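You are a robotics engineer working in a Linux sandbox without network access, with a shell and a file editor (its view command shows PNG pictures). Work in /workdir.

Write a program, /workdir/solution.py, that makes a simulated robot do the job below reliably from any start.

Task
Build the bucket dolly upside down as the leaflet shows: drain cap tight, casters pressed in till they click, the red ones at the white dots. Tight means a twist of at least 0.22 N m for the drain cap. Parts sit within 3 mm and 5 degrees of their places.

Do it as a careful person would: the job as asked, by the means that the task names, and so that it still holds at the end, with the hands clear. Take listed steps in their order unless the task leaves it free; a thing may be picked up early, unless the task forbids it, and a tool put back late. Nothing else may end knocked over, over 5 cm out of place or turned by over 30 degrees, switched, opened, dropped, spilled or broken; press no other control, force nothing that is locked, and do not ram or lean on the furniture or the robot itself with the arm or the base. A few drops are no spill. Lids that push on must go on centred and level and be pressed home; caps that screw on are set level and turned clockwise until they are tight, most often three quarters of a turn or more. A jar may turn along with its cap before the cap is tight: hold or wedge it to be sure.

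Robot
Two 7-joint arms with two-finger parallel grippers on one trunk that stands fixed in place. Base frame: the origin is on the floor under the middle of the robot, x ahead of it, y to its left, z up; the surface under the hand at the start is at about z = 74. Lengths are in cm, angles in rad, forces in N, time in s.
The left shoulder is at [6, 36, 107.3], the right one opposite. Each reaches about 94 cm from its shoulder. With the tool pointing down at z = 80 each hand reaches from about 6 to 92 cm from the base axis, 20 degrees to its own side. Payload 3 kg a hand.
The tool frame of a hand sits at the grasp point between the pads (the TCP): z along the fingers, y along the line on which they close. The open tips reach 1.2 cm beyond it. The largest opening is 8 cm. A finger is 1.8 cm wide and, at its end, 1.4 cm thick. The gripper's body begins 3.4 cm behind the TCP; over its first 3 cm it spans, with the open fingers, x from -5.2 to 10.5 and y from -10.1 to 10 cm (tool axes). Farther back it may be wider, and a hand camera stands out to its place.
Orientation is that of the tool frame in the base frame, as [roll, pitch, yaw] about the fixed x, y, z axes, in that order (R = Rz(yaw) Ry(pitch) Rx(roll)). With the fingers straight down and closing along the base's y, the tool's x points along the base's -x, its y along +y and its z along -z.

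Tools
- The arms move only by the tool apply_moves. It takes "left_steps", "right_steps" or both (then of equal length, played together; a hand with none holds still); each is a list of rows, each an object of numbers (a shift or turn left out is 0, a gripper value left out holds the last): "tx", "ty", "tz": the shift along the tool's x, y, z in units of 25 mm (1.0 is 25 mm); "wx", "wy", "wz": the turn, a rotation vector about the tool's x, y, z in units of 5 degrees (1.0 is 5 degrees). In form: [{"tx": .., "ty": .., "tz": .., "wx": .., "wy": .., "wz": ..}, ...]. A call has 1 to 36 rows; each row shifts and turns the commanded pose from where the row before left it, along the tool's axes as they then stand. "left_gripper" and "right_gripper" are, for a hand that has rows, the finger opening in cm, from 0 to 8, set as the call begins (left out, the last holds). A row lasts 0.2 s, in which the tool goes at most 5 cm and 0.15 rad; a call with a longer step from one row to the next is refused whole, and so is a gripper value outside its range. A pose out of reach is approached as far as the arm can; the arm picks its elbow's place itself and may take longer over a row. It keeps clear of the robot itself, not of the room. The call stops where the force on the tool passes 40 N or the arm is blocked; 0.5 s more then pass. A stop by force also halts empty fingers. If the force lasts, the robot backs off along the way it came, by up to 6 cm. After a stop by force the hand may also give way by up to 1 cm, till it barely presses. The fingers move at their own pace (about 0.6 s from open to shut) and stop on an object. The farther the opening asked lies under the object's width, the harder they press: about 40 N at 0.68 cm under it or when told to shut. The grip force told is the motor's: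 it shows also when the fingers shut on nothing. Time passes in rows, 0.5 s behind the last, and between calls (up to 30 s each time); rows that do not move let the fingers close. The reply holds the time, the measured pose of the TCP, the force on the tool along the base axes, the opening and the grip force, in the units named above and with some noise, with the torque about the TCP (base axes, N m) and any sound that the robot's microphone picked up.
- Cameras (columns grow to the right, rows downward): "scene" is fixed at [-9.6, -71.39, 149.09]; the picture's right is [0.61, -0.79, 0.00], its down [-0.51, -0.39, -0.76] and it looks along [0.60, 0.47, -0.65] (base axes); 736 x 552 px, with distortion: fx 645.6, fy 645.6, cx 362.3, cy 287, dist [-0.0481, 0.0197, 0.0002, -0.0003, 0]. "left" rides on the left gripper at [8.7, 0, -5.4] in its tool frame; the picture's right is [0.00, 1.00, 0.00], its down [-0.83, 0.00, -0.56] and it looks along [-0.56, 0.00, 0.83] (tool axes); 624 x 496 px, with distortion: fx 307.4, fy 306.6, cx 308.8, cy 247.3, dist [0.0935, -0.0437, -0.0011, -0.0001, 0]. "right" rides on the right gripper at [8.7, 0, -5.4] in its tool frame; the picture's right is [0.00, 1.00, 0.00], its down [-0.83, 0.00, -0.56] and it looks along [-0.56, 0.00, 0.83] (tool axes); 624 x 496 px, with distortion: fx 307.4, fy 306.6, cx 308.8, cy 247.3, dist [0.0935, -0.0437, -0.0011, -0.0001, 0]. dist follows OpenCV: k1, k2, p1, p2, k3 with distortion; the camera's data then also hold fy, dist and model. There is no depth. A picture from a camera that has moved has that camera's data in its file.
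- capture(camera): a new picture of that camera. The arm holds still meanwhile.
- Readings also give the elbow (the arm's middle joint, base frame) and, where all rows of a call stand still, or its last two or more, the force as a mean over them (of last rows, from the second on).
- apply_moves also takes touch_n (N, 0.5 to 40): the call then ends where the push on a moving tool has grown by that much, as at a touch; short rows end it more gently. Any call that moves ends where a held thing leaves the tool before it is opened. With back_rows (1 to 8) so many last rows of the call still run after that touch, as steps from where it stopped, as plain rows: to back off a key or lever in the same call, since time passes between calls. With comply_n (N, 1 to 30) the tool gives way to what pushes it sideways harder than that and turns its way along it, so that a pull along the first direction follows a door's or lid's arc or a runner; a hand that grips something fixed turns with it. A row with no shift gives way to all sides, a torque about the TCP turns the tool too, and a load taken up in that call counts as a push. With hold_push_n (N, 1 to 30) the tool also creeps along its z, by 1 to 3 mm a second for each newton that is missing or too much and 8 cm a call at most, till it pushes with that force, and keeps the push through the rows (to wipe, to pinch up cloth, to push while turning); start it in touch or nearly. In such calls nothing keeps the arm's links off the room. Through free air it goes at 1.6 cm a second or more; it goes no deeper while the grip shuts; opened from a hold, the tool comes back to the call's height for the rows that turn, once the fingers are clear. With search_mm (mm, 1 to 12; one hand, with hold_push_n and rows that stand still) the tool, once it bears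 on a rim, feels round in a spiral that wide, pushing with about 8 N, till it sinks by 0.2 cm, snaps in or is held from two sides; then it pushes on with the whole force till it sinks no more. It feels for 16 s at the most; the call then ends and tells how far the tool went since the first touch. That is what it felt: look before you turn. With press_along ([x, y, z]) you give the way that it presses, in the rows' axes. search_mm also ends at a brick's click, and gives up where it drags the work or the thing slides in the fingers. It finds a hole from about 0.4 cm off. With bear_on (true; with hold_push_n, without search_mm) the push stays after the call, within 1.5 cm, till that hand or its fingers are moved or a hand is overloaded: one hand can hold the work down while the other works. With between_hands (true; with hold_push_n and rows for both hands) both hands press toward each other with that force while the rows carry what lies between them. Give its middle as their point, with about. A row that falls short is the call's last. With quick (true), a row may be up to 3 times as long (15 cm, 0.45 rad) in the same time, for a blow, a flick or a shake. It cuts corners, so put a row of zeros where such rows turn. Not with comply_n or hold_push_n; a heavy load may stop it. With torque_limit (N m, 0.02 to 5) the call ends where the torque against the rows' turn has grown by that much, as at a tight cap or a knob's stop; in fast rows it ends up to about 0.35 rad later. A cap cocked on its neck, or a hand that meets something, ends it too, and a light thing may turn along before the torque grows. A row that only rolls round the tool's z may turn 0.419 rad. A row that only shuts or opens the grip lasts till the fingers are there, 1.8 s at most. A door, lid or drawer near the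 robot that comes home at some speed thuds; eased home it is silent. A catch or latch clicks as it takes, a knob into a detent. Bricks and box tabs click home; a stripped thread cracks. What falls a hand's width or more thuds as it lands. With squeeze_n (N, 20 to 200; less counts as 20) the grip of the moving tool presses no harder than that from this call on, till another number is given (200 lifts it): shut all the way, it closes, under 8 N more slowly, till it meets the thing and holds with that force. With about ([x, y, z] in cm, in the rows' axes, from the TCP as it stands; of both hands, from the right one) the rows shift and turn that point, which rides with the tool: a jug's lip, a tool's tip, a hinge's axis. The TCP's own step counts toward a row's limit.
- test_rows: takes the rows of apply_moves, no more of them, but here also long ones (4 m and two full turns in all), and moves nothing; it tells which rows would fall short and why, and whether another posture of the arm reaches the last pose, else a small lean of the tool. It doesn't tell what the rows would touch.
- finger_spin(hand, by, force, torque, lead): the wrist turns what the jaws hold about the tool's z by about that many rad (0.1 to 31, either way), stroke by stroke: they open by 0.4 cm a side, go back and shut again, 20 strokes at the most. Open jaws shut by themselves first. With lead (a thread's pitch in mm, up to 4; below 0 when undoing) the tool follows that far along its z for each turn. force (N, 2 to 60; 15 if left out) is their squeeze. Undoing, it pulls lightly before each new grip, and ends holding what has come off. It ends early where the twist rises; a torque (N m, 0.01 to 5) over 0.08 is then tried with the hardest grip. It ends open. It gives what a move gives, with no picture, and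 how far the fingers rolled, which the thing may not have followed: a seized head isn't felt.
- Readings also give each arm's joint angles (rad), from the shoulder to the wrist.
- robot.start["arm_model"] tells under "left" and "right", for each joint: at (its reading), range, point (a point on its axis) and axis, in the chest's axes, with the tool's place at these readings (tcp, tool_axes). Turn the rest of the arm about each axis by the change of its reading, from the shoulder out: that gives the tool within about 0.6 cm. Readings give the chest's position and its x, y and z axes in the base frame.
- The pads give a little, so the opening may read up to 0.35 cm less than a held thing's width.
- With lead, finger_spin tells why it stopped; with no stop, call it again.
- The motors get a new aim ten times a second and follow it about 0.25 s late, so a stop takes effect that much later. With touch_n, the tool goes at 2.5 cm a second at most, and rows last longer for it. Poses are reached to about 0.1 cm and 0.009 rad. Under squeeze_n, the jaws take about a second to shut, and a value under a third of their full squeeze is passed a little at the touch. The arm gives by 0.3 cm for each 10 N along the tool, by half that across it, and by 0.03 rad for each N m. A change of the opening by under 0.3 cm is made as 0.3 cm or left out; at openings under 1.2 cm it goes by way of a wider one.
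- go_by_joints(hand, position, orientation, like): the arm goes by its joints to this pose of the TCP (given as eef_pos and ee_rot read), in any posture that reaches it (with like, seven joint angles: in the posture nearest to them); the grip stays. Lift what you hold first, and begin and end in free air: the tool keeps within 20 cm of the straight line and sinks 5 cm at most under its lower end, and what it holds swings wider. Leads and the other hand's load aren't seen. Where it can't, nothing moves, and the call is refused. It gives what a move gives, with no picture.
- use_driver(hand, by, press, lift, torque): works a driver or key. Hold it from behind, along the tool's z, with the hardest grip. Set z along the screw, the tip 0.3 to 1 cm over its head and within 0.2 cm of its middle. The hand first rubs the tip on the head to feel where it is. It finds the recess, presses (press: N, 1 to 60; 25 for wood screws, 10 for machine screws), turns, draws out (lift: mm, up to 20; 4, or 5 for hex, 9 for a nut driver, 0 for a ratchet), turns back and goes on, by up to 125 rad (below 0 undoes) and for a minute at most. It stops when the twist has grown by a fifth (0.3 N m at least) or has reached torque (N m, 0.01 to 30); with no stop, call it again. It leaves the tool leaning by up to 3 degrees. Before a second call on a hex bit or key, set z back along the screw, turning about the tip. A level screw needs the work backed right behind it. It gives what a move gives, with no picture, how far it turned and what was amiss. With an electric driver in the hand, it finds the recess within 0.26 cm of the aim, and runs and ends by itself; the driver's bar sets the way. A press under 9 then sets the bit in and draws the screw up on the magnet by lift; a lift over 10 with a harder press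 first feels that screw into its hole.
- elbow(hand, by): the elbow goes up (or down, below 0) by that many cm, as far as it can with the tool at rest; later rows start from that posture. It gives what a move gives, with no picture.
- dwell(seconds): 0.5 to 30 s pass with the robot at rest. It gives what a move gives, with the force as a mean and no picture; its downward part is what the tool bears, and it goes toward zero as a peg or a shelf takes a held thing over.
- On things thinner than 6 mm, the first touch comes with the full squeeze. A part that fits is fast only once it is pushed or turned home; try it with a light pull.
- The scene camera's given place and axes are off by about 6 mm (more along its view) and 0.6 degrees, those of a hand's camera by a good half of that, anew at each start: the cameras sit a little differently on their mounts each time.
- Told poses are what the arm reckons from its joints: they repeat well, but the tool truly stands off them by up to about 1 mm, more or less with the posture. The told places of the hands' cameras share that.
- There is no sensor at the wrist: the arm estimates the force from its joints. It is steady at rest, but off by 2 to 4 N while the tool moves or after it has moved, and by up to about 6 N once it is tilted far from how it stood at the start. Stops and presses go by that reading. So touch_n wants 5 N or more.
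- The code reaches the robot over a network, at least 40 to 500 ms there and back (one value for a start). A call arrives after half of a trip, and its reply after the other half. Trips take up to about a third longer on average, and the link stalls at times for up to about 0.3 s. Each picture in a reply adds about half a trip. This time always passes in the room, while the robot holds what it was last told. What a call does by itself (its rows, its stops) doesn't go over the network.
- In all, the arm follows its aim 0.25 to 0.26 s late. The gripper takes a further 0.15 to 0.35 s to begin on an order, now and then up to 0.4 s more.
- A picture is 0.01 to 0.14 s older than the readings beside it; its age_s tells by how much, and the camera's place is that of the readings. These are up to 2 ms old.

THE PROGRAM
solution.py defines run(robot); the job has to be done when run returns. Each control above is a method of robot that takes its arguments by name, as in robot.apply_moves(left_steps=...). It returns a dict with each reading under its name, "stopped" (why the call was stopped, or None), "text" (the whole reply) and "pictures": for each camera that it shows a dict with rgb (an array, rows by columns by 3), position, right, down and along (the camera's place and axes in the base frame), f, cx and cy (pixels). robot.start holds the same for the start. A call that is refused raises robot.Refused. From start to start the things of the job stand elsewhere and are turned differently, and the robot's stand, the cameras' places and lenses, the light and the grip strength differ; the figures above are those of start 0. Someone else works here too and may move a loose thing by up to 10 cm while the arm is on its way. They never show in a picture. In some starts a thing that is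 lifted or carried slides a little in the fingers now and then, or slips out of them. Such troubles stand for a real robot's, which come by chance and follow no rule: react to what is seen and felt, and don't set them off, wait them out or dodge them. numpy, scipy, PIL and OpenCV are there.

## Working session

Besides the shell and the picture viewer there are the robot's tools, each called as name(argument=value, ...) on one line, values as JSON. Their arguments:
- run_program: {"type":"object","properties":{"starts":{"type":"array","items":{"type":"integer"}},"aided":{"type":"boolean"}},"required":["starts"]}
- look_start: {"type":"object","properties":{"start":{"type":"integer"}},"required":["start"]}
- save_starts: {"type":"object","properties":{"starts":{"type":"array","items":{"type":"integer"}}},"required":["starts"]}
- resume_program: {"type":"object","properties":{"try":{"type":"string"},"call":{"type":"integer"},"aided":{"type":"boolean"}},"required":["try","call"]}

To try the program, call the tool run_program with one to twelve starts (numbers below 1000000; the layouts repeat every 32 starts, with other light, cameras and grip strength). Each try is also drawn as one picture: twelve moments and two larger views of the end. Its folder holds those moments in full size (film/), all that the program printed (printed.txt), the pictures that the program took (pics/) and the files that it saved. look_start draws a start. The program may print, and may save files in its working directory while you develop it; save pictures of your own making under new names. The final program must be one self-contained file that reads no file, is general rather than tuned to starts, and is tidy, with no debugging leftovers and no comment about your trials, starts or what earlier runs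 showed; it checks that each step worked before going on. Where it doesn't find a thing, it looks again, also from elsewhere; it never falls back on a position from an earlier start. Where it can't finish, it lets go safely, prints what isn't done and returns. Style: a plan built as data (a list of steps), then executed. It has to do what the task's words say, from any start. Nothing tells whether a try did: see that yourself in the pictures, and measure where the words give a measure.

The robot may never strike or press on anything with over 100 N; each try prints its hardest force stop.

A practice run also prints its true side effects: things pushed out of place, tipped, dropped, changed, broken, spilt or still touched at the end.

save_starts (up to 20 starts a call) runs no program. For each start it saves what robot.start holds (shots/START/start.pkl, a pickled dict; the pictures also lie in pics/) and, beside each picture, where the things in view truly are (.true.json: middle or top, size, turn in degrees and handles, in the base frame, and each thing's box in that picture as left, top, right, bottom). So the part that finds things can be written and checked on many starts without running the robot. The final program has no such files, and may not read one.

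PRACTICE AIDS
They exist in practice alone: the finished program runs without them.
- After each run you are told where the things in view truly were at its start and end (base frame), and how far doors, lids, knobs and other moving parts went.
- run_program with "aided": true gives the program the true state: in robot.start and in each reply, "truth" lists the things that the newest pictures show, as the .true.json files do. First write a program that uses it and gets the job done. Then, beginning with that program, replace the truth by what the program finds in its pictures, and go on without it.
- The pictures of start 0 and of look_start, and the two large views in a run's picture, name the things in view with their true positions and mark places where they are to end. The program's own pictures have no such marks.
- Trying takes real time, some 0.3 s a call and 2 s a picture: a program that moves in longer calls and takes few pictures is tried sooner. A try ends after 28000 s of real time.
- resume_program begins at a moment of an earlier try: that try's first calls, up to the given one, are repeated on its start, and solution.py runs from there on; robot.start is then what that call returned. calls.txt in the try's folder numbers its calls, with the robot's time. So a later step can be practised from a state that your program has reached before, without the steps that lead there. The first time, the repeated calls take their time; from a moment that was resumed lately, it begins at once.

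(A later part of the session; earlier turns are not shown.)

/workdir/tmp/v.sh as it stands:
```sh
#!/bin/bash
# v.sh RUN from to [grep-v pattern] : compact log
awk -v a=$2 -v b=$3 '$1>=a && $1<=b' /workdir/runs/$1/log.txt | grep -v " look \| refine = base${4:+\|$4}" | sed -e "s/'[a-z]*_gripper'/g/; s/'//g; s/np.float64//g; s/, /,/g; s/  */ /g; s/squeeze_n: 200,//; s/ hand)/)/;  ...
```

```bash
cd /workdir; cat src/c* ; cat tmp/trace.py; cat tmp/w.sh
```

```text
# ------------------------------------------------------------------ pictures

# For each material the ramps (0, 1, 1, 0) of its log brightness, red over green and green over blue,
# all against the table's.
ANY, GREY = (-9, -8, 8, 9), (-0.14, -0.07, 0.07, 0.14)
STUFFS = {
    "green": (ANY, (-9, -8, -0.4, -0.2), ANY),
    "wood": (ANY, (0.1, 0.18, 0.36, 0.46), (0.12, 0.24, 0.6, 0.8)),
    "red": (ANY, (0.4, 0.7, 8, 9), (-0.6, -0.4, 0.15, 0.3)),
    "orange": (ANY, (0.33, 0.48, 8, 9), (0.12, 0.3, 8, 9)),
    "yellow": (ANY, (-0.05, 0.05, 0.35, 0.5), (0.6, 0.85, 8, 9)),
    "black": ((-9, -8, -0.95, -0.5), (-0.3, -0.1, 0.15, 0.5), (-0.3, -0.15, 0.1, 0.25)),
    "white": ((-0.25, 0.2, 8, 9), GREY, GREY),
    "steel": ((-2, -1.2, -0.3, 0.1), GREY, GREY),
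    "tyre": ((-1.2, -0.8, -0.1, 0.15), (-0.14, -0.07, 0.04, 0.12), (-0.2, -0.12, -0.04, -0.005)),
    "paper": ((-0.4, -0.1, 8, 9), (-0.01, 0.015, 0.07, 0.12), (-0.01, 0.02, 0.1, 0.16)),
}


class View:
    """A hand camera's picture, undistorted, with its edge maps and the fingers masked."""

    def __init__(self, picture, hand, tool, opening, correction, table, neutral=None):
        self.hand, self.tool = hand, tool
        self.told = pose(picture["position"], Rotation.from_matrix(
            np.stack([picture["right"], picture["down"], picture["along"]], 1)).as_matrix())
        self.focal = np.array([picture["f"], picture.get("fy", picture["f"])], float)
        self.centre = np.array([picture["cx"], picture["cy"]], float)
        self.correct(correction)
        K = np.array([[self.focal[0], 0, self.centre[0]], [0, self.focal[1], self.centre[1]], [0, 0, 1]])
        height, width = picture["rgb"].shape[:2]
        maps = cv2.initUndistortRectifyMap(K, np.array(picture.get("dist", np.zeros(5)), float), None, K,
                                           (width, height), cv2.CV_32FC1)
        rgb = cv2.remap(np.asarray(picture["rgb"], np.float32), *maps, cv2.INTER_CUBIC, borderMode=cv2.BORDER_REPLICATE)
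        self.clear = ((maps[0] > 3) & (maps[0] < width - 4) & (maps[1] > 3) & (maps[1] < height - 4)).astype(np.uint8)
        self.clear[:3] = self.clear[-3:] = self.clear[:, :3] = self.clear[:, -3:] = 0
        self.clear &= 1 - self.cover(finger_model(opening), tool, 5)
        smooth = cv2.GaussianBlur(rgb.clip(0, 255), (0, 0), 0.7)
        self.du, self.dv = (packed(cv2.Scharr(smooth, -1, *d, scale=1 / 32)) for d in ((1, 0), (0, 1)))
        self.noise = max(0.7, float(np.median(np.linalg.norm(unpacked(self.du[::3, ::3]), axis=2))))
        r, g, b = np.moveaxis(np.log(smooth + 4), 2, 0)
        tones = np.stack([(r + g + b) / 3, r - g, g - b], -1)
        self.neutral = self.table_tone(tones, table, neutral)
        self.tones = (tones - self.neutral).astype(np.float16)
        self.grains, self.stuffs = {}, {}

    def table_tone(self, image, table, otherwise):
        """The bare table's tone, against which colours are told."""
        spots = np.stack(np.meshgrid(np.arange(42, 84.0), np.arange(-55, 45.0), [table]), -1).reshape(-1, 3)
        tones = sample(image, self.pixels(spots[self.shows(spots)]))
        tones = tones[(tones[:, 0] > 4.2) & (np.abs(tones[:, 1:]).max(1) < 0.16)]
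        if otherwise is not None and len(tones) < 500:
            return otherwise
        return np.median(tones if len(tones) else image.reshape(-1, 3), 0)

    def stuff(self, name):
        """How much each pixel looks like a material, from 0 to 1."""
        if name not in self.stuffs:
            tones = self.tones.astype(np.float32)
            tones = cv2.GaussianBlur(tones, (0, 0), 1.2) if name in ("tyre", "paper") else tones
            self.stuffs[name] = packed(self.clear * np.prod(
                [np.interp(tones[..., i], ramp, (0, 1, 1, 0)) for i, ramp in enumerate(STUFFS[name])], 0))
        return self.stuffs[name]

    def correct(self, correction):
        self.camera = self.told @ correction
        self.eye = self.camera[:3, 3]

    def local(self, points):
        return (np.asarray(points, float) - self.eye) @ self.camera[:3, :3]

    def pixels(self, points):
        p = self.local(points)
        return p[..., :2] / np.maximum(p[..., 2:], 0.5) * self.focal + self.centre

    def scale(self, point):
        """Pixels per cm at a point."""
        return self.focal[0] / max(self.local(point)[2], 0.5)

    def rays(self, pixels):
        flat = (np.asarray(pixels, float) - self.centre) / self.focal
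        return unit(np.concatenate([flat, np.ones(flat.shape[:-1] + (1,))], -1) @ self.camera[:3, :3].T)

    def at_height(self, pixels, height):
        way = self.rays(pixels)
        return self.eye + way * (height - self.eye[2]) / np.minimum(way[..., 2:], -0.05)

    def cover(self, model, T, grow=0):
        """A mask of the pixels that the hulls of a model's solids take."""
        mask = np.zeros_like(self.clear)
        for solid in model.solids:
            corners = self.pixels(apply(T @ solid.frame, solid.hull())).clip(-5000, 5000)
            cv2.fillConvexPoly(mask, cv2.convexHull(np.round(corners).astype(np.int32)), 1)
        return cv2.dilate(mask, np.ones((2 * grow + 1,) * 2, np.uint8))

    def shows(self, points, mask=None):
        return sample(self.clear if mask is None else mask, self.pixels(points), cv2.INTER_NEAREST) > 0

    def grain(self, blur):
        """The edges' directions as doubled angles, about 1 long on a sharp edge and 0 where there is none."""
        if blur not in self.grains:
            if blur:
                self.grains[blur] = packed(cv2.GaussianBlur(unpacked(self.grain(0)), (0, 0), blur) * np.hypot(1, blur / 1.2))
            else:
                du, dv = (d - 0.8 * cv2.GaussianBlur(d, (0, 0), 3) for d in map(unpacked, (self.du, self.dv)))
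                uu, vv, uv = (np.einsum("ijk,ijk->ij", a, b) for a, b in ((du, du), (dv, dv), (du, dv)))
                level = uu + vv + 0.5 * cv2.GaussianBlur(uu + vv, (0, 0), 2.5) + (2.5 * self.noise) ** 2
                self.grains[0] = packed(np.stack([uu - vv, 2 * uv], -1) * (1.3 * self.clear / level)[..., None])
        return self.grains[blur]


def packed(image):
    """An image in fixed point numbers, which take half the memory."""
    return np.round(image * 200).astype(np.int16)


def unpacked(values):
    return values * np.float32(1 / 200) if values.dtype == np.int16 else values


def sample(image, pixels, how=cv2.INTER_LINEAR):
    """An image's values at pixels of any shape, 0 outside it."""
    flat = np.asarray(pixels, np.float32).reshape(-1, 2)
    padded = np.zeros((-(-(len(flat) + 1) // 256) * 256, 2), np.float32)
    padded[:len(flat)] = flat.clip(-9999, 9999)
    values = cv2.remap(image, padded.reshape(-1, 256, 2), None, how).reshape((len(padded),) + image.shape[2:])
    return unpacked(values[:len(flat)]).reshape(np.shape(pixels)[:-1] + image.shape[2:])


# ------------------------------------------------------------------ fitting models to edges

def seen_edges(model, T, view, others=()):
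    """The model's edge points that the view can show: places, pixels, normals in the picture, weights."""
    points, tangents, weights = model.outline(apply(inverse(T), view.eye))
    points, tangents = apply(T, points), tangents @ T[:3, :3].T
    keep = view.shows(points) | (model is PADS)
    for other, where in others:
        back = inverse(where)
        keep[keep] = ~other.hides(apply(back, points[keep]), apply(back, view.eye))
    points, tangents = points[keep], tangents[keep]
    pixels = view.pixels(points)
    along = view.pixels(points + 0.01 * tangents) - pixels
    stretch = np.linalg.norm(along, axis=1) / 0.01 / view.focal[0] * view.local(points)[:, 2]
    along = unit(along)
    return points, pixels, np.stack([-along[:, 1], along[:, 0]], 1), weights[keep] * np.minimum(stretch, 1)


def edge_offsets(model, T, view, reach, others=()):
    """For each edge point: its place, the pixels to the nearest strong edge, their change per cm, a weight."""
    points, pixels, normals, weights = seen_edges(model, T, view, others)
    steps = np.arange(-reach - 1, reach + 1.01, 0.5)
    line = pixels[:, None] + steps[None, :, None] * normals[:, None]
    du, dv = sample(view.du, line), sample(view.dv, line)
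    nu, nv = normals[:, 0, None, None], normals[:, 1, None, None]
    across, lengthwise = np.linalg.norm(du * nu + dv * nv, axis=2), np.linalg.norm(dv * nu - du * nv, axis=2)
    before, here, after = across[:, :-2], across[:, 1:-1], across[:, 2:]
    peaks = (here >= before) & (here > after) & (lengthwise[:, 1:-1] < 0.6 * here) & (here > 1.5 * view.noise)
    merit = peaks * np.sqrt(here) * np.exp(-0.5 * (steps[1:-1] / (0.6 * reach)) ** 2)
    pick = np.arange(len(points)), merit.argmax(1)
    offsets = steps[1:-1][pick[1]] + 0.25 * (after - before)[pick] / np.maximum((2 * here - before - after)[pick], 1e-6)
    weights = weights * peaks[pick] * here[pick] / (here[pick] + 5 * view.noise)
    p = view.local(points)
    slope = normals * view.focal / p[:, 2:]
    slope = np.c_[slope, -np.sum(slope * p[:, :2], 1) / p[:, 2]] @ view.camera[:3, :3].T
    return points, np.where(weights > 0, offsets, 0), slope, weights


def robust(offsets, reach):
    return 1 / (1 + (offsets / max(0.6, 0.35 * reach)) ** 2) ** 2


def solve_edges(rows, offsets, weights, reach, stiffness, drift):
    """Robust least squares for a step; stiffness pulls the total (drift + step) back to zero."""
    step = np.zeros(rows.shape[1])
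    for _ in range(4):
        w = 0.25 * weights * robust(offsets - rows @ step, reach)
        step = np.linalg.solve((rows.T * w) @ rows + np.diag(stiffness + 1e-3), (rows.T * w) @ offsets - stiffness * drift)
    return step


def stepped(T, step, pivot):
    R = turn(step[3:])
    return pose(pivot + R @ (T[:3, 3] - pivot) + step[:3], R @ T[:3, :3])


FREE = (3, 3, 3, 0.5, 0.5, 0.5)
LEVEL = (3, 3, 0.5, 1e-4, 1e-4, 0.5)
SEATED = (3, 3, 0.01, 1e-4, 1e-4, 0.5)


def fit(model, T, views, spread=FREE, reaches=(5, 3, 2, 1.5), others=(), axes=np.eye(3)):
    """Moves a pose till the model's edges lie on the pictures' edges.

    The spread is how far it may be off: three shifts along the axes and three turns about them.
    """
    stiffness, drift = 1 / np.array(spread, float) ** 2, np.zeros(6)
    for reach in reaches:
        points, offsets, slopes, weights = (np.concatenate(column) for column in zip(
            *(edge_offsets(model, T, view, reach, others) for view in views)))
        pivot = apply(T, model.middle)
        rows = np.c_[slopes @ axes, np.cross(points - pivot, slopes) @ axes]
        step = solve_edges(rows, offsets, weights, reach, stiffness, drift)
        T, drift = stepped(T, np.r_[axes @ step[:3], axes @ step[3:]], pivot), drift + step
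    return T


def support(model, T, views, others=(), blur=0):
    """How well the pictures' edges bear out a pose, from 0 to about 1; edges of one direction alone count little."""
    hit, whole = np.zeros((2, 2, 2))
    for view in views:
        _, pixels, normals, weights = seen_edges(model, T, view, others)
        merits = np.sum(sample(view.grain(blur), pixels) * doubled(normals), 1)
        normals = unit(np.c_[normals, np.zeros(len(normals))] @ view.camera[:2, :3].T)
        hit += (normals.T * weights * merits) @ normals
        whole += (normals.T * weights) @ normals
    weak, strong = np.sort(np.linalg.eigvals(np.linalg.solve(whole + 5 * np.eye(2), hit)).real)
    return 0.7 * weak + 0.3 * strong


def doubled(normals):
    return np.stack([normals[..., 0] ** 2 - normals[..., 1] ** 2, 2 * normals[..., 0] * normals[..., 1]], -1)


def calibrate(model, poses, views, correction):
    """Fits a level thing's pose together with the error of the camera's mount; gives both.

    It begins from the poses at which each view by itself shows the thing.
    """
    stiffness = 1 / np.array(SEATED + (0.3, 0.3, 0.3, 0.006, 0.006, 0.006)) ** 2
    T, drift = poses[0], np.r_[np.zeros(6), correction[:3, 3], turn_vector(correction[:3, :3])]
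    for reach in (20, 5, 4, 3, 2, 1.5, 1.5):
        pivot, found = apply(T, model.middle), []
        for view, own_pose in zip(views, poses):
            view.correct(correction)
            seen, offsets, slopes, weights = edge_offsets(model, own_pose, view, min(reach, 5))
            points = apply(T @ inverse(own_pose), seen)
            own = -slopes @ view.camera[:3, :3]
            found.append((np.c_[slopes, np.cross(points - pivot, slopes), own, np.cross(view.local(points), own)],
                          offsets + np.sum(slopes * (seen - points), 1), weights))
        step = solve_edges(*(np.concatenate(column) for column in zip(*found)), reach, stiffness, drift)
        T, drift = stepped(T, step[:6], pivot), drift + step
        poses, correction = [T] * len(views), correction @ pose(step[6:9], turn(step[9:]))
    for view in views:
        view.correct(correction)
    return T, correction


def finger_offset(views):
    """Where the calibrated views, taken with open fingers, show these to be in the tool's frame."""
    shift = np.zeros(3)
    for reach in (8, 8, 5, 3, 2, 1.5):
        found = [edge_offsets(PADS, view.tool @ pose(shift), view, reach) for view in views]
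        slopes = np.concatenate([edges[2] @ view.tool[:3, :3] for edges, view in zip(found, views)])
        offsets, weights = (np.concatenate([edges[i] for edges in found]) for i in (1, 3))
        shift = shift + solve_edges(slopes, offsets, weights, reach, np.full(3, 25.0), shift)
    return pose(shift)


# ---- development trace
import pickle, time, traceback, json
np.set_printoptions(precision=2, suppress=True, linewidth=220)
_log = open('log.txt', 'w'); _S = dict(n=0, cell=None, depth=0, looks=[], truth=[], t0=time.time())
def L(*a): print(f"{_S['n']:4d}", ' ' * _S['depth'], *a, file=_log, flush=True)
def fmt(T): return f"{T[:3,3].round(2).tolist()} up{T[:3,2].round(2).tolist()} yaw{np.degrees(np.arctan2(T[1,0],T[0,0])):.1f}"
NAMES={'bumper':'rubber bumper','sleeve':'caster sleeve','strainer':'drain strainer','gasket':'drain gasket','drain cap':'drain cap','grey caster':'plain caster','red caster':'braked caster','base':'base'}
def terr(kind, T):
    c = apply(T, kind.model.middle)
    tr = [t for t in _S['truth'] if NAMES.get(kind.name, '?') in t['name']]
    if not tr: return ''
    t = min(tr, key=lambda t: np.linalg.norm(c - t['centre']))
    if kind in CASTERS: P = apply(T, kind.model.points); c = (P.min(0) + P.max(0)) / 2; c = apply(T, kind.model.middle)
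    return f"TRUTH d{(c - t['centre']).round(2).tolist()} tilt{t['tilt']} yaw{t['yaw']}" if np.linalg.norm(c - t['centre']) < 12 else ''
_call = Cell.call
def call(self, name, **k):
    _S['cell'] = self; _S['n'] += 1
    if _S['n'] > _S.get('n0', 0) + 1000: raise SystemError('too many calls')
    r = _call(self, name, **k)
    if name == 'capture':
        _S['truth'] = r.get('truth') or []
        return r
    h = 'left' if 'left_steps' in k or k.get('hand') == 'left' else 'right'
    txt = ';'.join(l for l in r['text'].split('\n') if not l.startswith(('left_', 'right_', 'chest', 'time', 'stops so', 'left joints', 'right joints')))
    opts = {a: (round(b, 2) if isinstance(b, float) else b) for a, b in k.items() if not a.endswith('steps') and a != 'press_along'}
    L(f". {h[0]}{len(k.get(h+'_steps', []))}", opts or '', f"p{r[h+'_eef_pos']} F{r[h+'_ft_force']} Mz{r[h+'_moment'][2]} w{r[h+'_gripper_width']} t{r['time']}", f"q{np.round(r[h+'_joint angles'],1).tolist()}".replace(' ','') if len(k.get(h+'_steps', [])) > 2 and 'touch_n' not in k else '', txt.replace('the force on the tool changed by as much as was asked','TOUCH').split('; the commanded')[0][:200], ' '.join(l for l in r['text'].split('\n') if 'heard' in l))
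    return r
Cell.call = call
_look = Arm.look
def look(self):
    v = _look(self)
    _S['looks'].append(dict(n=_S['n'], hand=self.side, tool=self.tool, opening=self.opening, correction=self.correction, neutral=self.neutral, truth=_S['truth'],
        load=(self.load.kind.name, self.inside) if self.load else None, things=[(t.kind.name, t.T, t.home) for t in self.cell.things]))
    pickle.dump(_S['looks'], open('looks.pkl', 'wb'))
    v.n = _S['n']; L('look', self.side, self.tool[:3, 3].round(1))
    return v
Arm.look = look
def wrap(owner, name, before=None, after=None):
    f = getattr(owner, name) if owner else globals()[name]
    def g(*a, **k):
        if before: L(f"{name}:", before(*a, **k))
        _S['depth'] += 1
        try: r = f(*a, **k)
        except Mishap as m:
            if not getattr(m, 'told', 0): L('MISHAP', m); m.told = 1
            raise
        finally: _S['depth'] -= 1
        if after: L(f"{name} =", after(r, *a, **k))
        return r
    setattr(owner, name, g) if owner else globals().__setitem__(name, g)
    return f, g
th = lambda t: f"{t.kind.name} r{t.rating:.2f} {fmt(t.T)} {terr(t.kind, t.T)}" if t else None
lean = lambda T: int(np.degrees(np.arccos(-T[2, 2].clip(-1, 1))))
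mv = lambda m: f"{m.thing.kind.name} at {m.thing.middle.round(1)} {m.arm.side} cost {m.cost:.1f} w{m.width:.2f}/{m.wide:.2f} lean {lean(m.thing.T @ m.grasp)},{lean(m.berth.T @ m.goal)} -> {m.berth.host.kind.name if m.berth.host else 'table'} {m.berth.T[:3,3].round(1)}"
wrap(None, 'refine', after=lambda r, kind, T, *a, **k: f'base {r.rating:.2f} {r.T[:2,3]}' if kind is K_BASE else th(r) + f" moved {(r.T - T)[:3,3].round(2)} {np.degrees(turn_vector(r.T[:3,:3] @ T[:3,:3].T)).round(1)}")
wrap(None, 'find_all', after=lambda r, kind, *a, **k: f"{kind.name} " + ' '.join(f"{t.middle.round(0)}r{t.rating:.2f}" for t in r))
wrap(None, 'calibrate', after=lambda r, m, T, views, *a: f"{fmt(r[0])} C{r[1][:3,3].round(2)} {np.degrees(turn_vector(r[1][:3,:3])).round(2)} {np.array([support(m, r[0], [v]) for v in views])}")
wrap(Cell, 'find_floor', after=lambda r, *a: th(r)); wrap(Cell, 'find_leaflet', after=lambda r, *a: th(r))
def _b(c, floor, views): _S['T'] = floor.T; return floor.kind.name
wrap(Cell, 'refit', after=lambda r, c, floor, views: f"{fmt(floor.T)} s{support(floor.kind.model, floor.T, views, [t.solid for t in c.things if t.berth] + [(a.load.kind.model, a.held) for a in c.arms if a.load]):.2f}")
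wrap(Cell, 'locate', after=lambda r, c, t, v: f"{r} {th(t)}")
wrap(Cell, 'examine', before=lambda c, t: th(t), after=lambda r, *a: th(r))
wrap(Cell, 'seek', before=lambda c: [(k.name, c.missing(k)) for k in STOCK if c.missing(k)])
wrap(None, 'sighted', before=lambda c, m: mv(m), after=lambda r, *a: r)
for _n in ('take', 'enter', 'set_down', 'draw_out', 'swivel'): wrap(None, _n, before=lambda *a: '')
wrap(None, 'tamp', before=lambda *a: '', after=lambda r, *a: r); wrap(None, 'put_away', before=lambda *a: '')
def _b(arm, views, *a): _S['in'] = arm.inside; return 'PRIOR ' + terr(arm.load.kind, arm.held)[6:]
wrap(None, 'regard_load', before=_b, after=lambda r, arm, v, *a: f"in tool: d{(apply(arm.inside, arm.load.kind.model.middle) - apply(_S['in'], arm.load.kind.model.middle)).round(2)} {np.degrees(turn_vector(arm.inside[:3,:3] @ _S['in'][:3,:3].T)).round(1)}")
wrap(None, 'finger_offset', after=lambda r, *a: r[:3, 3].round(3)); wrap(Cell, 'unwind', before=lambda c, a: a.side)
wrap(None, 'aim', after=lambda r, c, m, *a: fmt(r) + ' HELD ' + terr(m.arm.load.kind, m.arm.held)[6:] * bool(m.berth.host))
wrap(None, 'clings', after=lambda r, *a: r); wrap(None, 'seated', after=lambda r, *a: r)
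_fit = fit
def fit(model, T, views, *a, **k):
    import sys
    r = _fit(model, T, views, *a, **k); who = sys._getframe(1).f_code.co_name
    if who in ('seated', 'regard_load'):
        kind = [q for q in STOCK if q.model is model][0]; o = a[2] if len(a) > 2 else ()
        L('snug', f"r{rated(kind, r, views, o).rating:.2f} moved {(r - T)[:3,3].round(2)} yaw {np.degrees(turn_vector(r[:3,:3] @ T[:3,:3].T))[2]:.1f}", terr(kind, r), 'PRIOR', terr(kind, T)[6:28])
    return r
wrap(None, 'run_down', after=lambda r, *a: r); wrap(None, 'tighten', after=lambda r, *a: r)
def _step(c, s):
    pickle.dump(dict(n=_S['n'], task=s.task, things=[(t.kind.name, t.T, t.rating, t.berth.local if t.berth else None, t.home) for t in c.things], arms=[(a.correction, a.neutral, a.offset) for a in c.arms], span=c.span), open(f"state{_S['n']:04d}.pkl", 'wb'))
    return f"===== {s.task}  real {time.time() - _S['t0']:.0f}s cpu {time.process_time():.0f}s"
wrap(None, 'carry_out', before=_step)
wrap(None, 'lay_out', before=lambda c: '=====')
_run = run
def run(robot):
    try:
        if RESUME:
            st = pickle.loads(RESUME); _S['n'] = _S['n0'] = st['n']
            kinds = {k.name: k for k in FLOORS + (K_LEAFLET,) + tuple(STOCK)}
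            def bearings(cell):
                cell.things = [Thing(kinds[n], T, r, b, home) for n, T, r, b, home in st['things']]
                cell.base = cell.things[0]
                for t in cell.things: t.berth = None if t.berth is None else Berth(t.berth, cell.base)
                for a, s in zip(cell.arms, st['arms']): a.correction, a.neutral, a.offset = (*s, pose())[:3]
                cell.note_span()
            globals()['get_bearings'] = lambda c: bearings(c) or True; globals()['lay_out'] = lambda c: True
            _persist = persist; skip = [s.task for s in PLAN[:[s.task for s in PLAN].index(st['task'])]]
            globals()['persist'] = lambda c, n, f, *a: True if a and a[0].task in skip else _persist(c, n, f, *a)
        if STOP:
            _co = carry_out
            def co(c, s):
                if s.task.startswith(STOP): raise SystemError('stop')
                return _co(c, s)
            globals()['carry_out'] = co
        _run(robot)
    except Exception:
        L(traceback.format_exc()); print(traceback.format_exc()[-200:])
    L(f"end real {time.time() - _S['t0']:.0f}s cpu {time.process_time():.0f}s rss {__import__('resource').getrusage(0).ru_maxrss // 1000}")
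#!/bin/bash
# very compact log
W=220 /workdir/tmp/v.sh $1 $2 $3 "refine =${4:+\|$4}" | sed -E 's/ q\[[^]]*\]//; s/stopped in row/row/; s/\{touch_n: ([0-9]+)\}/t\1/; s/ t[0-9]+\.[0-9]+ / /; s/ \((left|right)\): TOUCH/T/; s/ Mz[-0-9.]+//' | cut -c1-${C:-140}
```

```bash
cd /workdir; cat src/b* src/f*
```

```text
# ------------------------------------------------------------------ the gripper (in the tool's frame)

CAMERA = np.array([8.7, 0, -5.4])
CAMERA_LEAN = 0.596  # between the tool's z and the camera's view
PAD = 0.3  # the pads' middle lies this far beyond the TCP
DOWN = np.diag([-1.0, 1.0, -1.0])


def finger_model(opening, margin=0.0):
    g, m = opening / 2, margin
    solids = []
    for side in (1, -1):
        frame = pose(R=np.stack([side * Y, Z, side * X], 1))
        tip = [(g - m, -0.6 - m), (g + 1.45 + m, -0.6 - m), (g + 1.4 + m, 1.15 + m), (g - m, 1.15 + m)]
        link = [(g + 1.7 - m, -2.3), (g + 2.65 + m, -2.3), (g + 1.5 + m, -0.6), (g + 0.8 - m, -0.6)]
        solids += [Prism(tip, -0.9 - m, 0.9 + m, frame), Prism(link, -1.0 - m, 1.0 + m, frame),
                   block((g + 1.0 - m, g + 2.65 + m), (-3.6, -2.3), (-1.05 - m, 1.05 + m), frame=frame)]
    return Model(solids, 0.25)


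class Pads:
    """Those edges of the wide open fingers' pads that stand out in every picture."""

    LINES = np.array([[(0.87, 4.93, -0.45), (0.87, 4.93, 0.85)], [(0.87, 4.15, 0.96), (0.87, 4.8, 0.96)],
                      [(-0.87, 4.15, -0.55), (-0.87, 4.7, -0.55)], [(-0.7, 4.79, -0.55), (0.7, 4.79, -0.55)]])

    def outline(self, eye):
        starts, ends = np.moveaxis(np.concatenate([self.LINES, self.LINES * (1, -1, 1)]), 1, 0)
        points = np.linspace(starts, ends, 6).reshape(-1, 3)
        return points, np.tile(unit(ends - starts), (6, 1)), np.ones(len(points))


PADS = Pads()
HAND = Model([
    block((-2.4, 2.4), (-10.2, 10.2), (-11, -3.4)),
    block((-3.2, 3.2), (-4, 4), (-11, -6)),
    block((-5.3, -2.4), (-1.7, 1.7), (-8.2, -4.3)),
    block((2.4, 7.5), (-0.6, 0.6), (-10, -6.5)),
    block((7.3, 11.5), (-1.5, 1.5), (-8.4, -4.4)),
    Tube(8.9, -16, -11.2),
    Tube(6.0, -27, -16),
], 0.7)

# ------------------------------------------------------------------ the things (z up, origin under their middle)

PLATE, SOCKET_TOP, SPIGOT_TOP = 3.45, 6.2, 5.55
SOCKETS = 14.2 * around(5)
BRAKED = (2, 3)  # the sockets with the white dots
DOTS = np.array([turn(Z * k * 2 * np.pi / 5) @ [9.78, side * 1.8, PLATE] for k in BRAKED for side in (-1, 1)])
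CASTER_HOLES = [(x, y, 0.4) for x, y in ((-10, 5.5), (0, 5.5), (10, 5.5), (-5, -3.5), (5, -3.5))]
SLEEVE_HOLES = [(x, 0, 0.3) for x in np.arange(-12.5, 13, 5)]
STEM, WHEEL = 2.4, np.array([1.49, 0, 6.39])


def base_model():
    solids = [Tube(14.05, 0, PLATE, stuff="green", rims=(0, 1, 0)),
              Tube(1.52, PLATE, SPIGOT_TOP, 0.99, rims=(0, 1, 0.5))]
    for k, socket in enumerate(SOCKETS):
        solids += [Tube(1.695, PLATE, SOCKET_TOP, 0.835, pose(socket), rims=(0, 1, 1)),
                   Tube(2.93, PLATE - 1, PLATE - 0.01, 0, pose(socket), rims=(0, 1, 0)),
                   block((4.45, 11), (-0.19, 0.19), (PLATE, PLATE + 0.76), frame=pose(R=turn(Z * k * 2 * np.pi / 5)),
                         rims=(0, 0.3, 0))]
    return Model(solids + [Tube(1.0, 0, 0.02, 0, pose(dot), rims=(0, 2, 0)) for dot in DOTS])


def flanged_model(flange, body, bore, under, height, stuff):
    return Model([Tube(flange, under, height, bore, stuff=stuff, rims=(0.6, 1, 1)),
                  Tube(body, 0, under, bore, rims=(0.3, 0, 1))], 0.15)


def caster_model(tyre, braked):
    side = pose(R=np.stack([X, Z, -Y], 1))
    axle = pose(WHEEL) @ side
    cheek = [(-1.21, 3.11), (2.17, 3.11), (2.28, 6.7), (1.49, 7.21), (0.63, 6.7), (-1.21, 3.38)]
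    solids = [Tube(0.37, 0, 0.15, rims=(1, 0, 0)), Tube(0.5, 0.15, STEM, rims=(0, 0, 1)), Tube(1.46, STEM, 3.11),
              block((-1.21, 2.17), (-1.38, 1.38), (3.11, 3.38), rims=(0.7, 0.2, 0)),
              Tube(2.5, -0.59, 0.59, 0, axle, tyre), Tube(2.19, -0.98, 0.98, 0, axle, tyre, (0.5, 0.5, 0)),
              Tube(1.37, -1.01, 1.01, 0, axle, "black", (2, 2, 0)), Tube(0.39, -1.5, 1.5, 0, axle, rims=(0.4, 0.4, 0.4)),
              Prism(cheek, 1.16, 1.38, side, rims=(0.3, 1, 0)), Prism(cheek, -1.38, -1.16, side, rims=(1, 0.3, 0))]
    if braked:
        solids.append(block((2.17, 4.54), (-0.93, 0.93), (3.18, 3.6), stuff="black"))
    return Model(solids, 0.2)


def rack_model(length, width, height, holes, radius):
    return Model([block((-length / 2, length / 2), (-width / 2, width / 2), (0, height), stuff="wood", rims=(0.5, 1, 0.5))]
                 + [Tube(radius, height, height + 0.02, 0, pose((x, y, 0)), rims=(0, 3, 0)) for x, y, _ in holes], 0.4)


def leaflet_model():
    board = pose(0.3 * Z, turn(-1.03 * Y))
    panels = [((0.8, 9.5), (-20.4, 0)), ((9.5, 18.4), (0, 10.2)), ((18.4, 27.3), (-10.2, 0)), ((9.5, 27.3), (-20.4, 20.4))]
    return Model([block((0, 30.5), (-21.3, 21.3), (-0.5, 0), frame=board, stuff="paper", rims=(0.3, 1, 0))]
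                 + [block(up, across, (0, 0.02), frame=board, rims=(0, 0.4, 0)) for up, across in panels], 0.8)


BASE = base_model()
STRAINER = flanged_model(1.305, 0.96, 0.86, 1.52, 2.31, "steel")
SLEEVE = flanged_model(1.245, 0.81, 0.52, 2.28, 2.98, "white")
GASKET = Model([Tube(2.18, 0, 0.79, 1.69, stuff="orange", rims=(0.7, 1, 1))], 0.2)
BUMPER = Model([Tube(2.7, 0, 1.52, 1.79, stuff="black")], 0.25)
CAP = Model([Tube(2.09, 0, 2.68, stuff="yellow", rims=(1, 0.7, 1)),
             block((-1.76, 1.76), (-0.29, 0.29), (2.68, 3.68), stuff="yellow", rims=(0, 0.7, 0.5))], 0.2)
RED_CASTER = caster_model("red", True)
GREY_CASTER = caster_model("tyre", False)
CASTER_RACK = rack_model(26, 17, 2.8, CASTER_HOLES, 0.52)
SLEEVE_RACK = rack_model(31, 4.8, 2.0, SLEEVE_HOLES, 0.84)
LEAFLET = leaflet_model()


# ------------------------------------------------------------------ room to move

def thinned(points, step):
    return points[np.unique(np.round(points / step), axis=0, return_index=True)[1]]


def jaw_points(points):
    """Points of the shut fingers, each with the share of the opening by which it moves along y."""
    side = np.sign(points[:, 1])
    return np.c_[points - 0.5 * side[:, None] * Y, 0.5 * side]


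FINGER_SKIN = finger_model(1.0).surface(0.45)
TIPS = jaw_points(thinned(FINGER_SKIN[FINGER_SKIN[:, 2] > -0.5], 0.3))
LINKS = jaw_points(thinned(FINGER_SKIN[FINGER_SKIN[:, 2] <= -0.5], 0.6))
HAND_SKIN = HAND.surface(1.1)
HAND_SKIN = HAND_SKIN[HAND.distance(HAND_SKIN) > -0.05]
BODY = np.vstack([HAND_SKIN[HAND_SKIN[:, 2] > -5], thinned(HAND_SKIN[HAND_SKIN[:, 2] <= -5], 2.0)])
WALL, SIDES = 104, (-74, 68)  # the hands keep before the wall, and high outside of the work's span of y


class Relief:
    """The heights of the table and of the things on it, as seen from above."""

    CELL, CORNER, SHAPE = 0.2, np.array([0, -110]), (640, 1100)
    MARGINS = (0.2, 0.45, 0.9, 1.6)

    def __init__(self, things, table):
        heights = np.full(self.SHAPE, table, np.float32)
        points = np.vstack([table * Z] + [apply(thing.T, thing.kind.skin) for thing in things])
        points = points[np.argsort(points[:, 2])]
        i, j = np.round((points[:, :2] - self.CORNER) / self.CELL).astype(int).clip(0, np.array(self.SHAPE) - 1).T
        heights[i, j] = np.maximum(points[:, 2], table)
        x, y = (self.CORNER[k] + self.CELL * np.arange(self.SHAPE[k]) for k in (0, 1))
        heights[:, (y < SIDES[0]) | (y > SIDES[1])] = table + 8
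        heights[x > WALL] = table + 100
        sizes = [2 * round(margin / self.CELL) + 1 for margin in self.MARGINS]
        self.grown = np.stack([cv2.dilate(heights, cv2.getStructuringElement(cv2.MORPH_ELLIPSE, (n, n))) for n in sizes], -1)

    def lifts(self, poses, points, openings=0.0):
        """For each pose and each margin, how far it has to rise for the points to clear everything."""
        spread = poses[:, :3, 1:2] * np.broadcast_to(openings, len(poses))[:, None, None]
        maps = np.concatenate([poses[:, :3, :3], spread, poses[:, :3, 3:]], 2)
        maps[:, :2, 4] -= self.CORNER
        maps[:, :2] /= self.CELL
        points = np.c_[points, np.zeros((len(points), 4 - points.shape[1])), np.ones(len(points))].T.astype(np.float32)
        found = [np.zeros((0, len(self.MARGINS)))]
        for i in range(0, len(poses), 500):
            x, y, z = (maps[i:i + 500, k].astype(np.float32) @ points for k in range(3))
            heights = cv2.remap(self.grown, y, x, cv2.INTER_NEAREST, borderMode=cv2.BORDER_REPLICATE)
            found.append(np.stack([(heights[..., k] - z).max(1) for k in range(len(self.MARGINS))], 1))
        return np.vstack(found)

    def lift(self, T, points, margin, opening=0.0):
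        return float(self.lifts(T[None], points, opening)[0, self.MARGINS.index(margin)])


def raised(poses, by):
    poses = np.array(poses)
    poses[..., 2, 3] += by
    return poses


# ------------------------------------------------------------------ grasps

GRASP = np.dtype([("tool", float, (4, 4)),  # in the thing's frame
                  ("width", float), ("wide", float),  # the opening on the thing, and on the way to it
                  ("cost", float),
                  ("exact", bool),  # holds the thing well enough to fit it
                  ("straight", bool)])  # steep enough to press or screw it on
FLIP = pose(R=turn(np.pi * Z))


def grasp_rows(tool, width, cost, exact, straight, plays=(0.65, 0.35)):
    """One grasp with the hand either way round, with ample and with scant play."""
    return [(tool @ flip, width, width + 2 * play, cost + 1.2 * (play < plays[0]), exact, straight)
            for flip in (pose(), FLIP) for play in plays if width + 2 * play < 8]


def pinch(skin, point, closing, lean, depth):
    """The tool's pose and opening for a grasp near a point of a rigid thing; None if it would not hold."""
    along = turn(closing * lean) @ unit(closing[2] * closing - Z if abs(closing[2]) < 0.99 else X)
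    tool = pose(point - depth * along, np.stack([np.cross(closing, along), closing, along], 1))
    x, y, z = apply(inverse(tool), skin).T
    off = np.maximum(np.abs(x) - 0.9, np.abs(z - PAD) - 0.87)  # how far outside the pads' outline
    firm, touched, passed = y[off < -0.25], y[off < 0], y[(np.abs(x) < 1.05) & (z < 1.3)]
    if len(firm) < 8 or z[np.abs(x) < 2.6].min() < -2.9:
        return None
    low, high = touched.min(), touched.max()
    if max(high - firm.max(), firm.min() - low) > 0.13 or max(passed.max() - high, low - passed.min()) > 0.16:
        return None
    contacts = [np.c_[x, z][(off < 0) & (np.abs(y - side) < 0.08)] for side in (low, high)]
    if np.any((contacts[0].min(0) - contacts[1].max(0) > 0.2 * (high - low)) | (contacts[1].min(0) - contacts[0].max(0) > 0.2 * (high - low))):
        return None
    return tool @ pose((low + high) / 2 * Y), high - low


def pinches(model, points, closings, leans, depths, cost, exact=True, steep=0.0):
    skin, rows = thinned(model.surface(0.12), 0.12), []
    for point, closing, lean, depth in itertools.product(points, closings, leans, depths):
        found = pinch(skin, np.array(point, float), unit(closing), lean, depth)
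        if found:
            rows += grasp_rows(*found, cost + 0.6 * abs(depth - depths[0]), exact, abs(lean) < steep)
    return rows


def peg_grasps(model, head, foot):
    leans = np.arange(-15, 17) * np.pi / 16
    return (pinches(model, [head * Z], [Y], leans[leans >= 0], (0.68, 0.9), 0, steep=0.01)
            + pinches(model, [foot * Z], [Y], leans[leans > 1], (0.5,), 1.0)
            + pinches(model, [model.middle], [Z], (0,), (0.5,), 2.0, False))


def ring_grasps(model, outer, inner, height, gap):
    """Soft rings are taken by their wall, with the fingertips a gap over their foot; one on its edge by its faces."""
    rows = pinches(model, [model.middle - (outer + inner) / 2 * X], [Z], (0, -0.5, 0.5), (0.3,), 1.5, False)
    pad = np.stack(np.meshgrid(np.linspace(-0.9, 0.9, 19), [0], np.linspace(-0.6, 1.15, 19)), -1).reshape(-1, 3)
    for lean in (0, 0.15, -0.15, 0.3, -0.3, 0.45, -0.45, 0.6, -0.6, 0.8, -0.8):
        R = turn(lean * Y) @ DOWN
        points = pad @ R.T
        rise = gap - points[:, 2].min()
        within = points[points[:, 2] + rise < height, 0]
        bore = np.sqrt(inner ** 2 - (np.ptp(within) / 2) ** 2)
        rows += grasp_rows(pose((-(within.min() + within.max()) / 2, (outer + bore) / 2, rise), R), outer - bore,
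                           0, abs(lean) < 0.5, False)
    return rows


def caster_grasps(model):
    """Across the axle or the wheel to fit it; anywhere else to get it out of a tight place."""
    leans = np.arange(-11, 13) * np.pi / 12
    spine = [WHEEL, WHEEL + 1.3 * X, WHEEL - 1.3 * X, (0.8, 0, 5.2), (0.5, 0, 3.8), (0, 0, 2.75), (0, 0, 1.2)]
    across = [turn(slant * Y) @ turn(tilt * Z) @ X for slant in np.arange(12) * np.pi / 12 for tilt in (0, -0.2, 0.2)]
    flat = leans[np.abs(np.abs(leans) - np.pi / 2) < 0.8]
    return (pinches(model, [WHEEL], [Y], leans, (0.2,), 0, steep=0.55) + pinches(model, [WHEEL], [X], leans, (0.45,), 0.5, steep=0.55)
            + pinches(model, spine, [Y], leans, (0.45, 1.5, 2.3), 1.5, False)
            + pinches(model, spine[:1] + spine[3:], across, flat, (0.45, 1.2), 1.5, False))


@cache
def grasps_of(kind):
    makers = {K_STRAINER: lambda: peg_grasps(STRAINER, 2.0, 0.5), K_SLEEVE: lambda: peg_grasps(SLEEVE, 2.62, 0.9),
              K_CAP: lambda: peg_grasps(CAP, 1.92, 0.9),
              K_GASKET: lambda: ring_grasps(GASKET, 2.18, 1.69, 0.8, 0.3),
              K_BUMPER: lambda: ring_grasps(BUMPER, 2.7, 1.79, 1.6, 0.75),
              K_RED: lambda: caster_grasps(RED_CASTER), K_GREY: lambda: caster_grasps(GREY_CASTER)}
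    return np.array(makers[kind](), GRASP).view(np.recarray)


# ------------------------------------------------------------------ choosing a move

HOVER = 9.0  # the hand comes in this far over a grasp
HANDLING = 5.0  # the cost of setting a thing down on the way
TURNS = np.array([pose(R=R) for R in spins(24)])
# How far over its seat a thing may be let go.
FALLS = {K_STRAINER: 0.9, K_SLEEVE: 1.1, K_CAP: 0.1, K_GASKET: 3.5, K_BUMPER: 2.5, K_RED: 1.0, K_GREY: 1.0}


@dataclass
class Berth:
    """A place for a thing: its pose in the frame of the base or a rack, or else on the table."""
    local: np.ndarray
    host: Thing = None

    @property
    def T(self):
        return self.local if self.host is None else self.host.T @ self.local


@dataclass
class Move:
    """One hand takes a thing with a grasp and sets it down in a berth; with no width, it draws the thing there."""
    cost: float
    arm: Arm
    thing: Thing
    grasp: np.ndarray  # the tool in the thing's frame
    width: float
    wide: float
    exact: bool
    straight: bool
    berth: Berth
    goal: np.ndarray  # the tool in the berth's frame


def stance_costs(arm, tools, narrow, wide, relief, fall=0.0):
    """The drawbacks of tool poses by reach and room; the fingertips may have to stop up to a fall short."""
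    costs = np.full(len(tools), np.inf)
    lean = np.arccos(np.clip(-tools[:, 2, 2], -1, 1))
    ok = np.flatnonzero((lean < 1.0) & (np.abs(tools[:, 2, 1]) < 0.7))
    cost = 1.5 * lean[ok] + 2.5 * lean[ok] ** 2 + 6 * tools[ok, 2, 1] ** 2 + arm.strain(tools[ok]) + arm.strain(raised(tools[ok], HOVER))
    ok, cost = ok[cost < np.inf], cost[cost < np.inf]
    tips = np.maximum(relief.lifts(tools[ok], TIPS, wide[ok]), relief.lifts(tools[ok], TIPS, narrow[ok]))
    short = tips[:, 0].clip(0) if fall else np.zeros(len(ok))
    cost += np.where(tips[:, 0] > fall, np.inf, 0.5 * short) if fall else np.where(tips > -0.1, (np.inf, 2, 0.6, 0.15), 0).sum(1)
    for points, gap, charges in ((LINKS, 0.2, (np.inf, 1.5, 0.4, 0.1)), (BODY, 0.3, (np.inf, 4, 1.5, 0.5))):
        ok, cost, short = (values[cost < np.inf] for values in (ok, cost, short))
        cost += np.where(relief.lifts(raised(tools[ok], short), points, wide[ok]) > -gap, charges, 0).sum(1)
    costs[ok] = cost + arm.charges(tools[ok])
    return costs


def poking(point):
    """Tool poses, plumb and leaning, in which the fingertips' lowest edge stands on a point."""
    turns = np.concatenate([spins(24) @ turn(lean * Y) @ DOWN for lean in (0, 0.25, -0.25, 0.5, -0.5)])
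    return np.array([pose(point - R @ (-0.9 * np.sign(round(R[2, 0], 3)), 0, 1.15), R) for R in turns])


class Planner:
    """Chooses the next move for one thing: straight to its seat, or by way of rests on the table or a rack."""

    SLANTS = np.array([0 * X, 0.2 * Y, -0.2 * Y, 0.4 * Y, -0.4 * Y, 0.25 * X, -0.25 * X])  # to let a thing tip into a rest

    def __init__(self, cell, thing, foreseen=(), ignored=()):
        self.cell, self.thing, self.kind = cell, thing, thing.kind
        self.others = [other for other in cell.things if other is not thing and other not in ignored]
        self.relief = Relief(self.others + list(foreseen), cell.table)
        self.turns = TURNS[:1] if self.kind in CASTERS else TURNS  # those that make no difference to the thing
        self.grasps = grasps_of(self.kind)
        take, tools = self.options(thing.T, self.turns)
        take += self.grasps.cost + (np.inf if self.is_covered() else 0)
        kept = self.grasps.exact | (take.min(0) < np.sort(take.min(0))[:60][-1])
        self.grasps, self.take, self.take_tools = self.grasps[kept], take[:, kept], tools[:, kept]

    def is_covered(self):
        """Whether another loose thing lies on this one."""
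        return any(other.middle[2] > self.thing.middle[2] + 0.8 and other.T[2, 2] < 0.95
                   and other.distance(self.thing.points).min() < 0.3
                   for other in self.others if other in self.cell.loose)

    def stances(self, T, local, fall=0.0):
        """For each arm, the costs of holding the thing at T with rows of tool poses, one for each grasp."""
        narrow, wide = np.tile(self.grasps.width, len(local)), np.tile(self.grasps.wide, len(local))
        tools = (T @ local).reshape(-1, 4, 4)
        return np.array([stance_costs(arm, tools, narrow, wide, self.relief, fall).reshape(len(local), -1) for arm in self.cell.arms])

    def options(self, T, turns, fall=0.0, charges=0.0, slants=SLANTS[:1]):
        """For each arm and grasp: the least cost of holding the thing at T, and the tool in the thing's frame."""
        local = np.concatenate([turns[:, None] @ self.grasps.tool @ pose(R=turn(slant)) for slant in slants])
        costs = self.stances(T, local, fall) + charges + np.repeat(8 * np.linalg.norm(slants, axis=1), len(turns))[:, None]
        return costs.min(1), local[costs.argmin(1), np.arange(len(self.grasps))]

    def swivels(self, seat):
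        """For each arm, each yaw of a caster in its socket and each grasp: the cost of turning it home and pressing it."""
        costs = self.stances(seat.T, TURNS[:, None] @ self.grasps.tool) + np.where(self.grasps.straight, 0, np.inf)
        onward = np.maximum(np.maximum.accumulate(costs[:, ::-1], 1)[:, ::-1], costs[:, :1])
        return np.minimum(np.maximum.accumulate(costs, 1), onward)

    def seat_options(self, seat):
        """A caster is pressed in the yaw of its seat; one that is set in otherwise has to be taken once more."""
        charges = np.tile(np.where(self.grasps.straight if self.kind is K_CAP else self.grasps.exact, 0, np.inf), (len(TURNS), 1))
        if self.kind in CASTERS:
            charges += 0.5 * HANDLING + (self.swivels(seat) + self.grasps.cost).min((0, 2))[:, None]
            charges[0, self.grasps.straight] = 0
        return self.options(seat.T, TURNS, FALLS[self.kind], charges)

    def rests(self, apart):
        """Free places where the thing may be set down on the way, in attitudes in which it stays or, a ring, falls flat."""
        model, up, found = self.kind.model, self.thing.T[2, :3], []
        if self.kind in CASTERS:
            lying = attitudes([max(CASTER_UPS, key=up.dot)], 12)
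        else:
            aslant = attitudes([X + (0.7 if self.kind in RINGS else 0.12) * Z], 8)
            lying = np.concatenate([UPRIGHT, aslant]) if up[2] < 0.7 else UPRIGHT
        for spot in self.cell.free_spots(self.relief, self.thing.middle, apart):
            found += [Berth(pose(spot - R @ model.middle * (1, 1, 0) - (model.points @ R[2]).min() * Z, R)) for R in lying]
        for rack in self.others if self.kind in CASTERS else ():
            berths = (Berth(pose(hole, R), rack) for hole in HOLES.get((rack.kind, self.kind), ()) for R in spins(12))
            found += [berth for berth in berths if np.linalg.norm(berth.T[:2, 3] - self.thing.middle[:2]) > apart
                      and self.relief.lift(berth.T, model.points[model.points[:, 2] > STEM + 0.2], 0.9) < 0]
        return found

    def best(self, onward, berths, goals):
        i = np.unravel_index((self.take + onward).argmin(), onward.shape)
        grasp = self.grasps[i[1]]
        return Move(self.take[i] + onward[i], self.cell.arms[i[0]], self.thing, self.take_tools[i], grasp.width, grasp.wide,
                    grasp.exact, grasp.straight, berths[i], goals[i])

    def direct(self, seat):
        onward, goals = self.seat_options(seat)
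        if self.thing.berth and self.kind in CASTERS:
            onward = self.swivels(seat)[:, np.argmax((seat.T @ TURNS)[:, :3, 0] @ self.thing.T[:3, 0])]
            goals = np.broadcast_to(self.grasps.tool, goals.shape)
        return self.best(onward, np.full(onward.shape, seat), goals)

    def roundabout(self, seat, aside=0.0):
        """The first of up to four moves to the seat; with aside, it ends in a rest at least so far away."""
        onward, goals = self.seat_options(seat)
        berths, rests = np.full(onward.shape, seat), self.rests(aside)
        if not rests or self.take.min() == np.inf:
            return self.best(onward + (np.inf if aside else 0), berths, goals)
        settled = [stood(rest.T, rest.T[:3, 3] * (1, 1, 0) + self.cell.table * Z) if self.kind in RINGS else rest.T for rest in rests]
        takes = puts = [self.options(T, self.turns) for T in settled]
        if max(rest.T[2, :3] @ self.thing.T[2, :3] for rest in rests) < 0.99 or self.thing.T[2, 2] < 0.7 and self.kind not in CASTERS:
            puts = [self.options(raised(rest.T, 0.3), self.turns, slants=self.SLANTS) if rest.host is None else both
                    for rest, both in zip(rests, takes)]
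        rough = np.where(self.grasps.exact, 0, np.inf)
        take = np.array([costs for costs, _ in takes]) + self.grasps.cost + rough
        put = np.array([costs + (0 if rest.host is None else 1.5 + rough) for (costs, _), rest in zip(puts, rests)])
        for _ in range(3):
            via = put + (take + onward).min((1, 2))[:, None, None] + HANDLING
            better = via.min(0) < (np.inf if aside else onward)
            for i in map(tuple, np.argwhere(better)):
                r = via.argmin(0)[i]
                berths[i], goals[i] = rests[r], puts[r][1][i]
            onward = np.minimum(onward, via.min(0))
        return self.best(via.min(0) if aside else onward, berths, goals)

    def dragging(self):
        """The move that draws a thing which cannot be gripped toward more room, under the shut fingertips."""
        thing, ways, (low, high) = self.thing, 4.5 * around(16), np.array(self.cell.span).T
        slides = np.array([shifted(thing.T, share * way) for way in ways for share in (0.25, 0.5, 0.75, 1)])
        crowding = self.relief.lifts(slides, self.kind.model.points).clip(0, 3).reshape(len(ways), -1).mean(1)
        ends = (thing.middle + ways)[:, :2]
        crowding += 0.3 * np.linalg.norm(ends - ends.clip(low, high), axis=1) + 0.01 * np.linalg.norm(ends - (low + high) / 2, axis=1)
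        points = thing.points[self.relief.lifts(np.array([pose(point) for point in thing.points]), 0 * Z[None])[:, 0] < 0]
        tops = thinned(points[points[:, 2] > points[:, 2].max(initial=0) - 0.15], 0.6)
        tops = sorted(tops, key=lambda top: np.linalg.norm(top - thing.middle))[:12] or [thing.middle]
        tools = np.concatenate([poking(top) @ pose(side * Y) for top in tops for side in (0, 0.9, -0.9)])
        shut, moves = np.zeros(len(tools)), []
        for arm, k in itertools.product(self.cell.arms, np.argsort(crowding)[:3]):
            costs = sum(stance_costs(arm, pose(share * ways[k]) @ tools, shut, shut, self.relief) for share in (0, 0.5, 1)) / 3
            costs += np.linalg.norm((tools[:, :3, 3] + 1.15 * tools[:, :3, 2] - thing.middle)[:, :2], axis=1) / 3
            grasp = inverse(thing.T) @ tools[costs.argmin()]
            moves.append(Move(costs.min() + 8 * crowding[k], arm, thing, grasp, 0, 0, False, False, Berth(shifted(thing.T, ways[k])), grasp))
        return min(moves, key=lambda move: move.cost)
```

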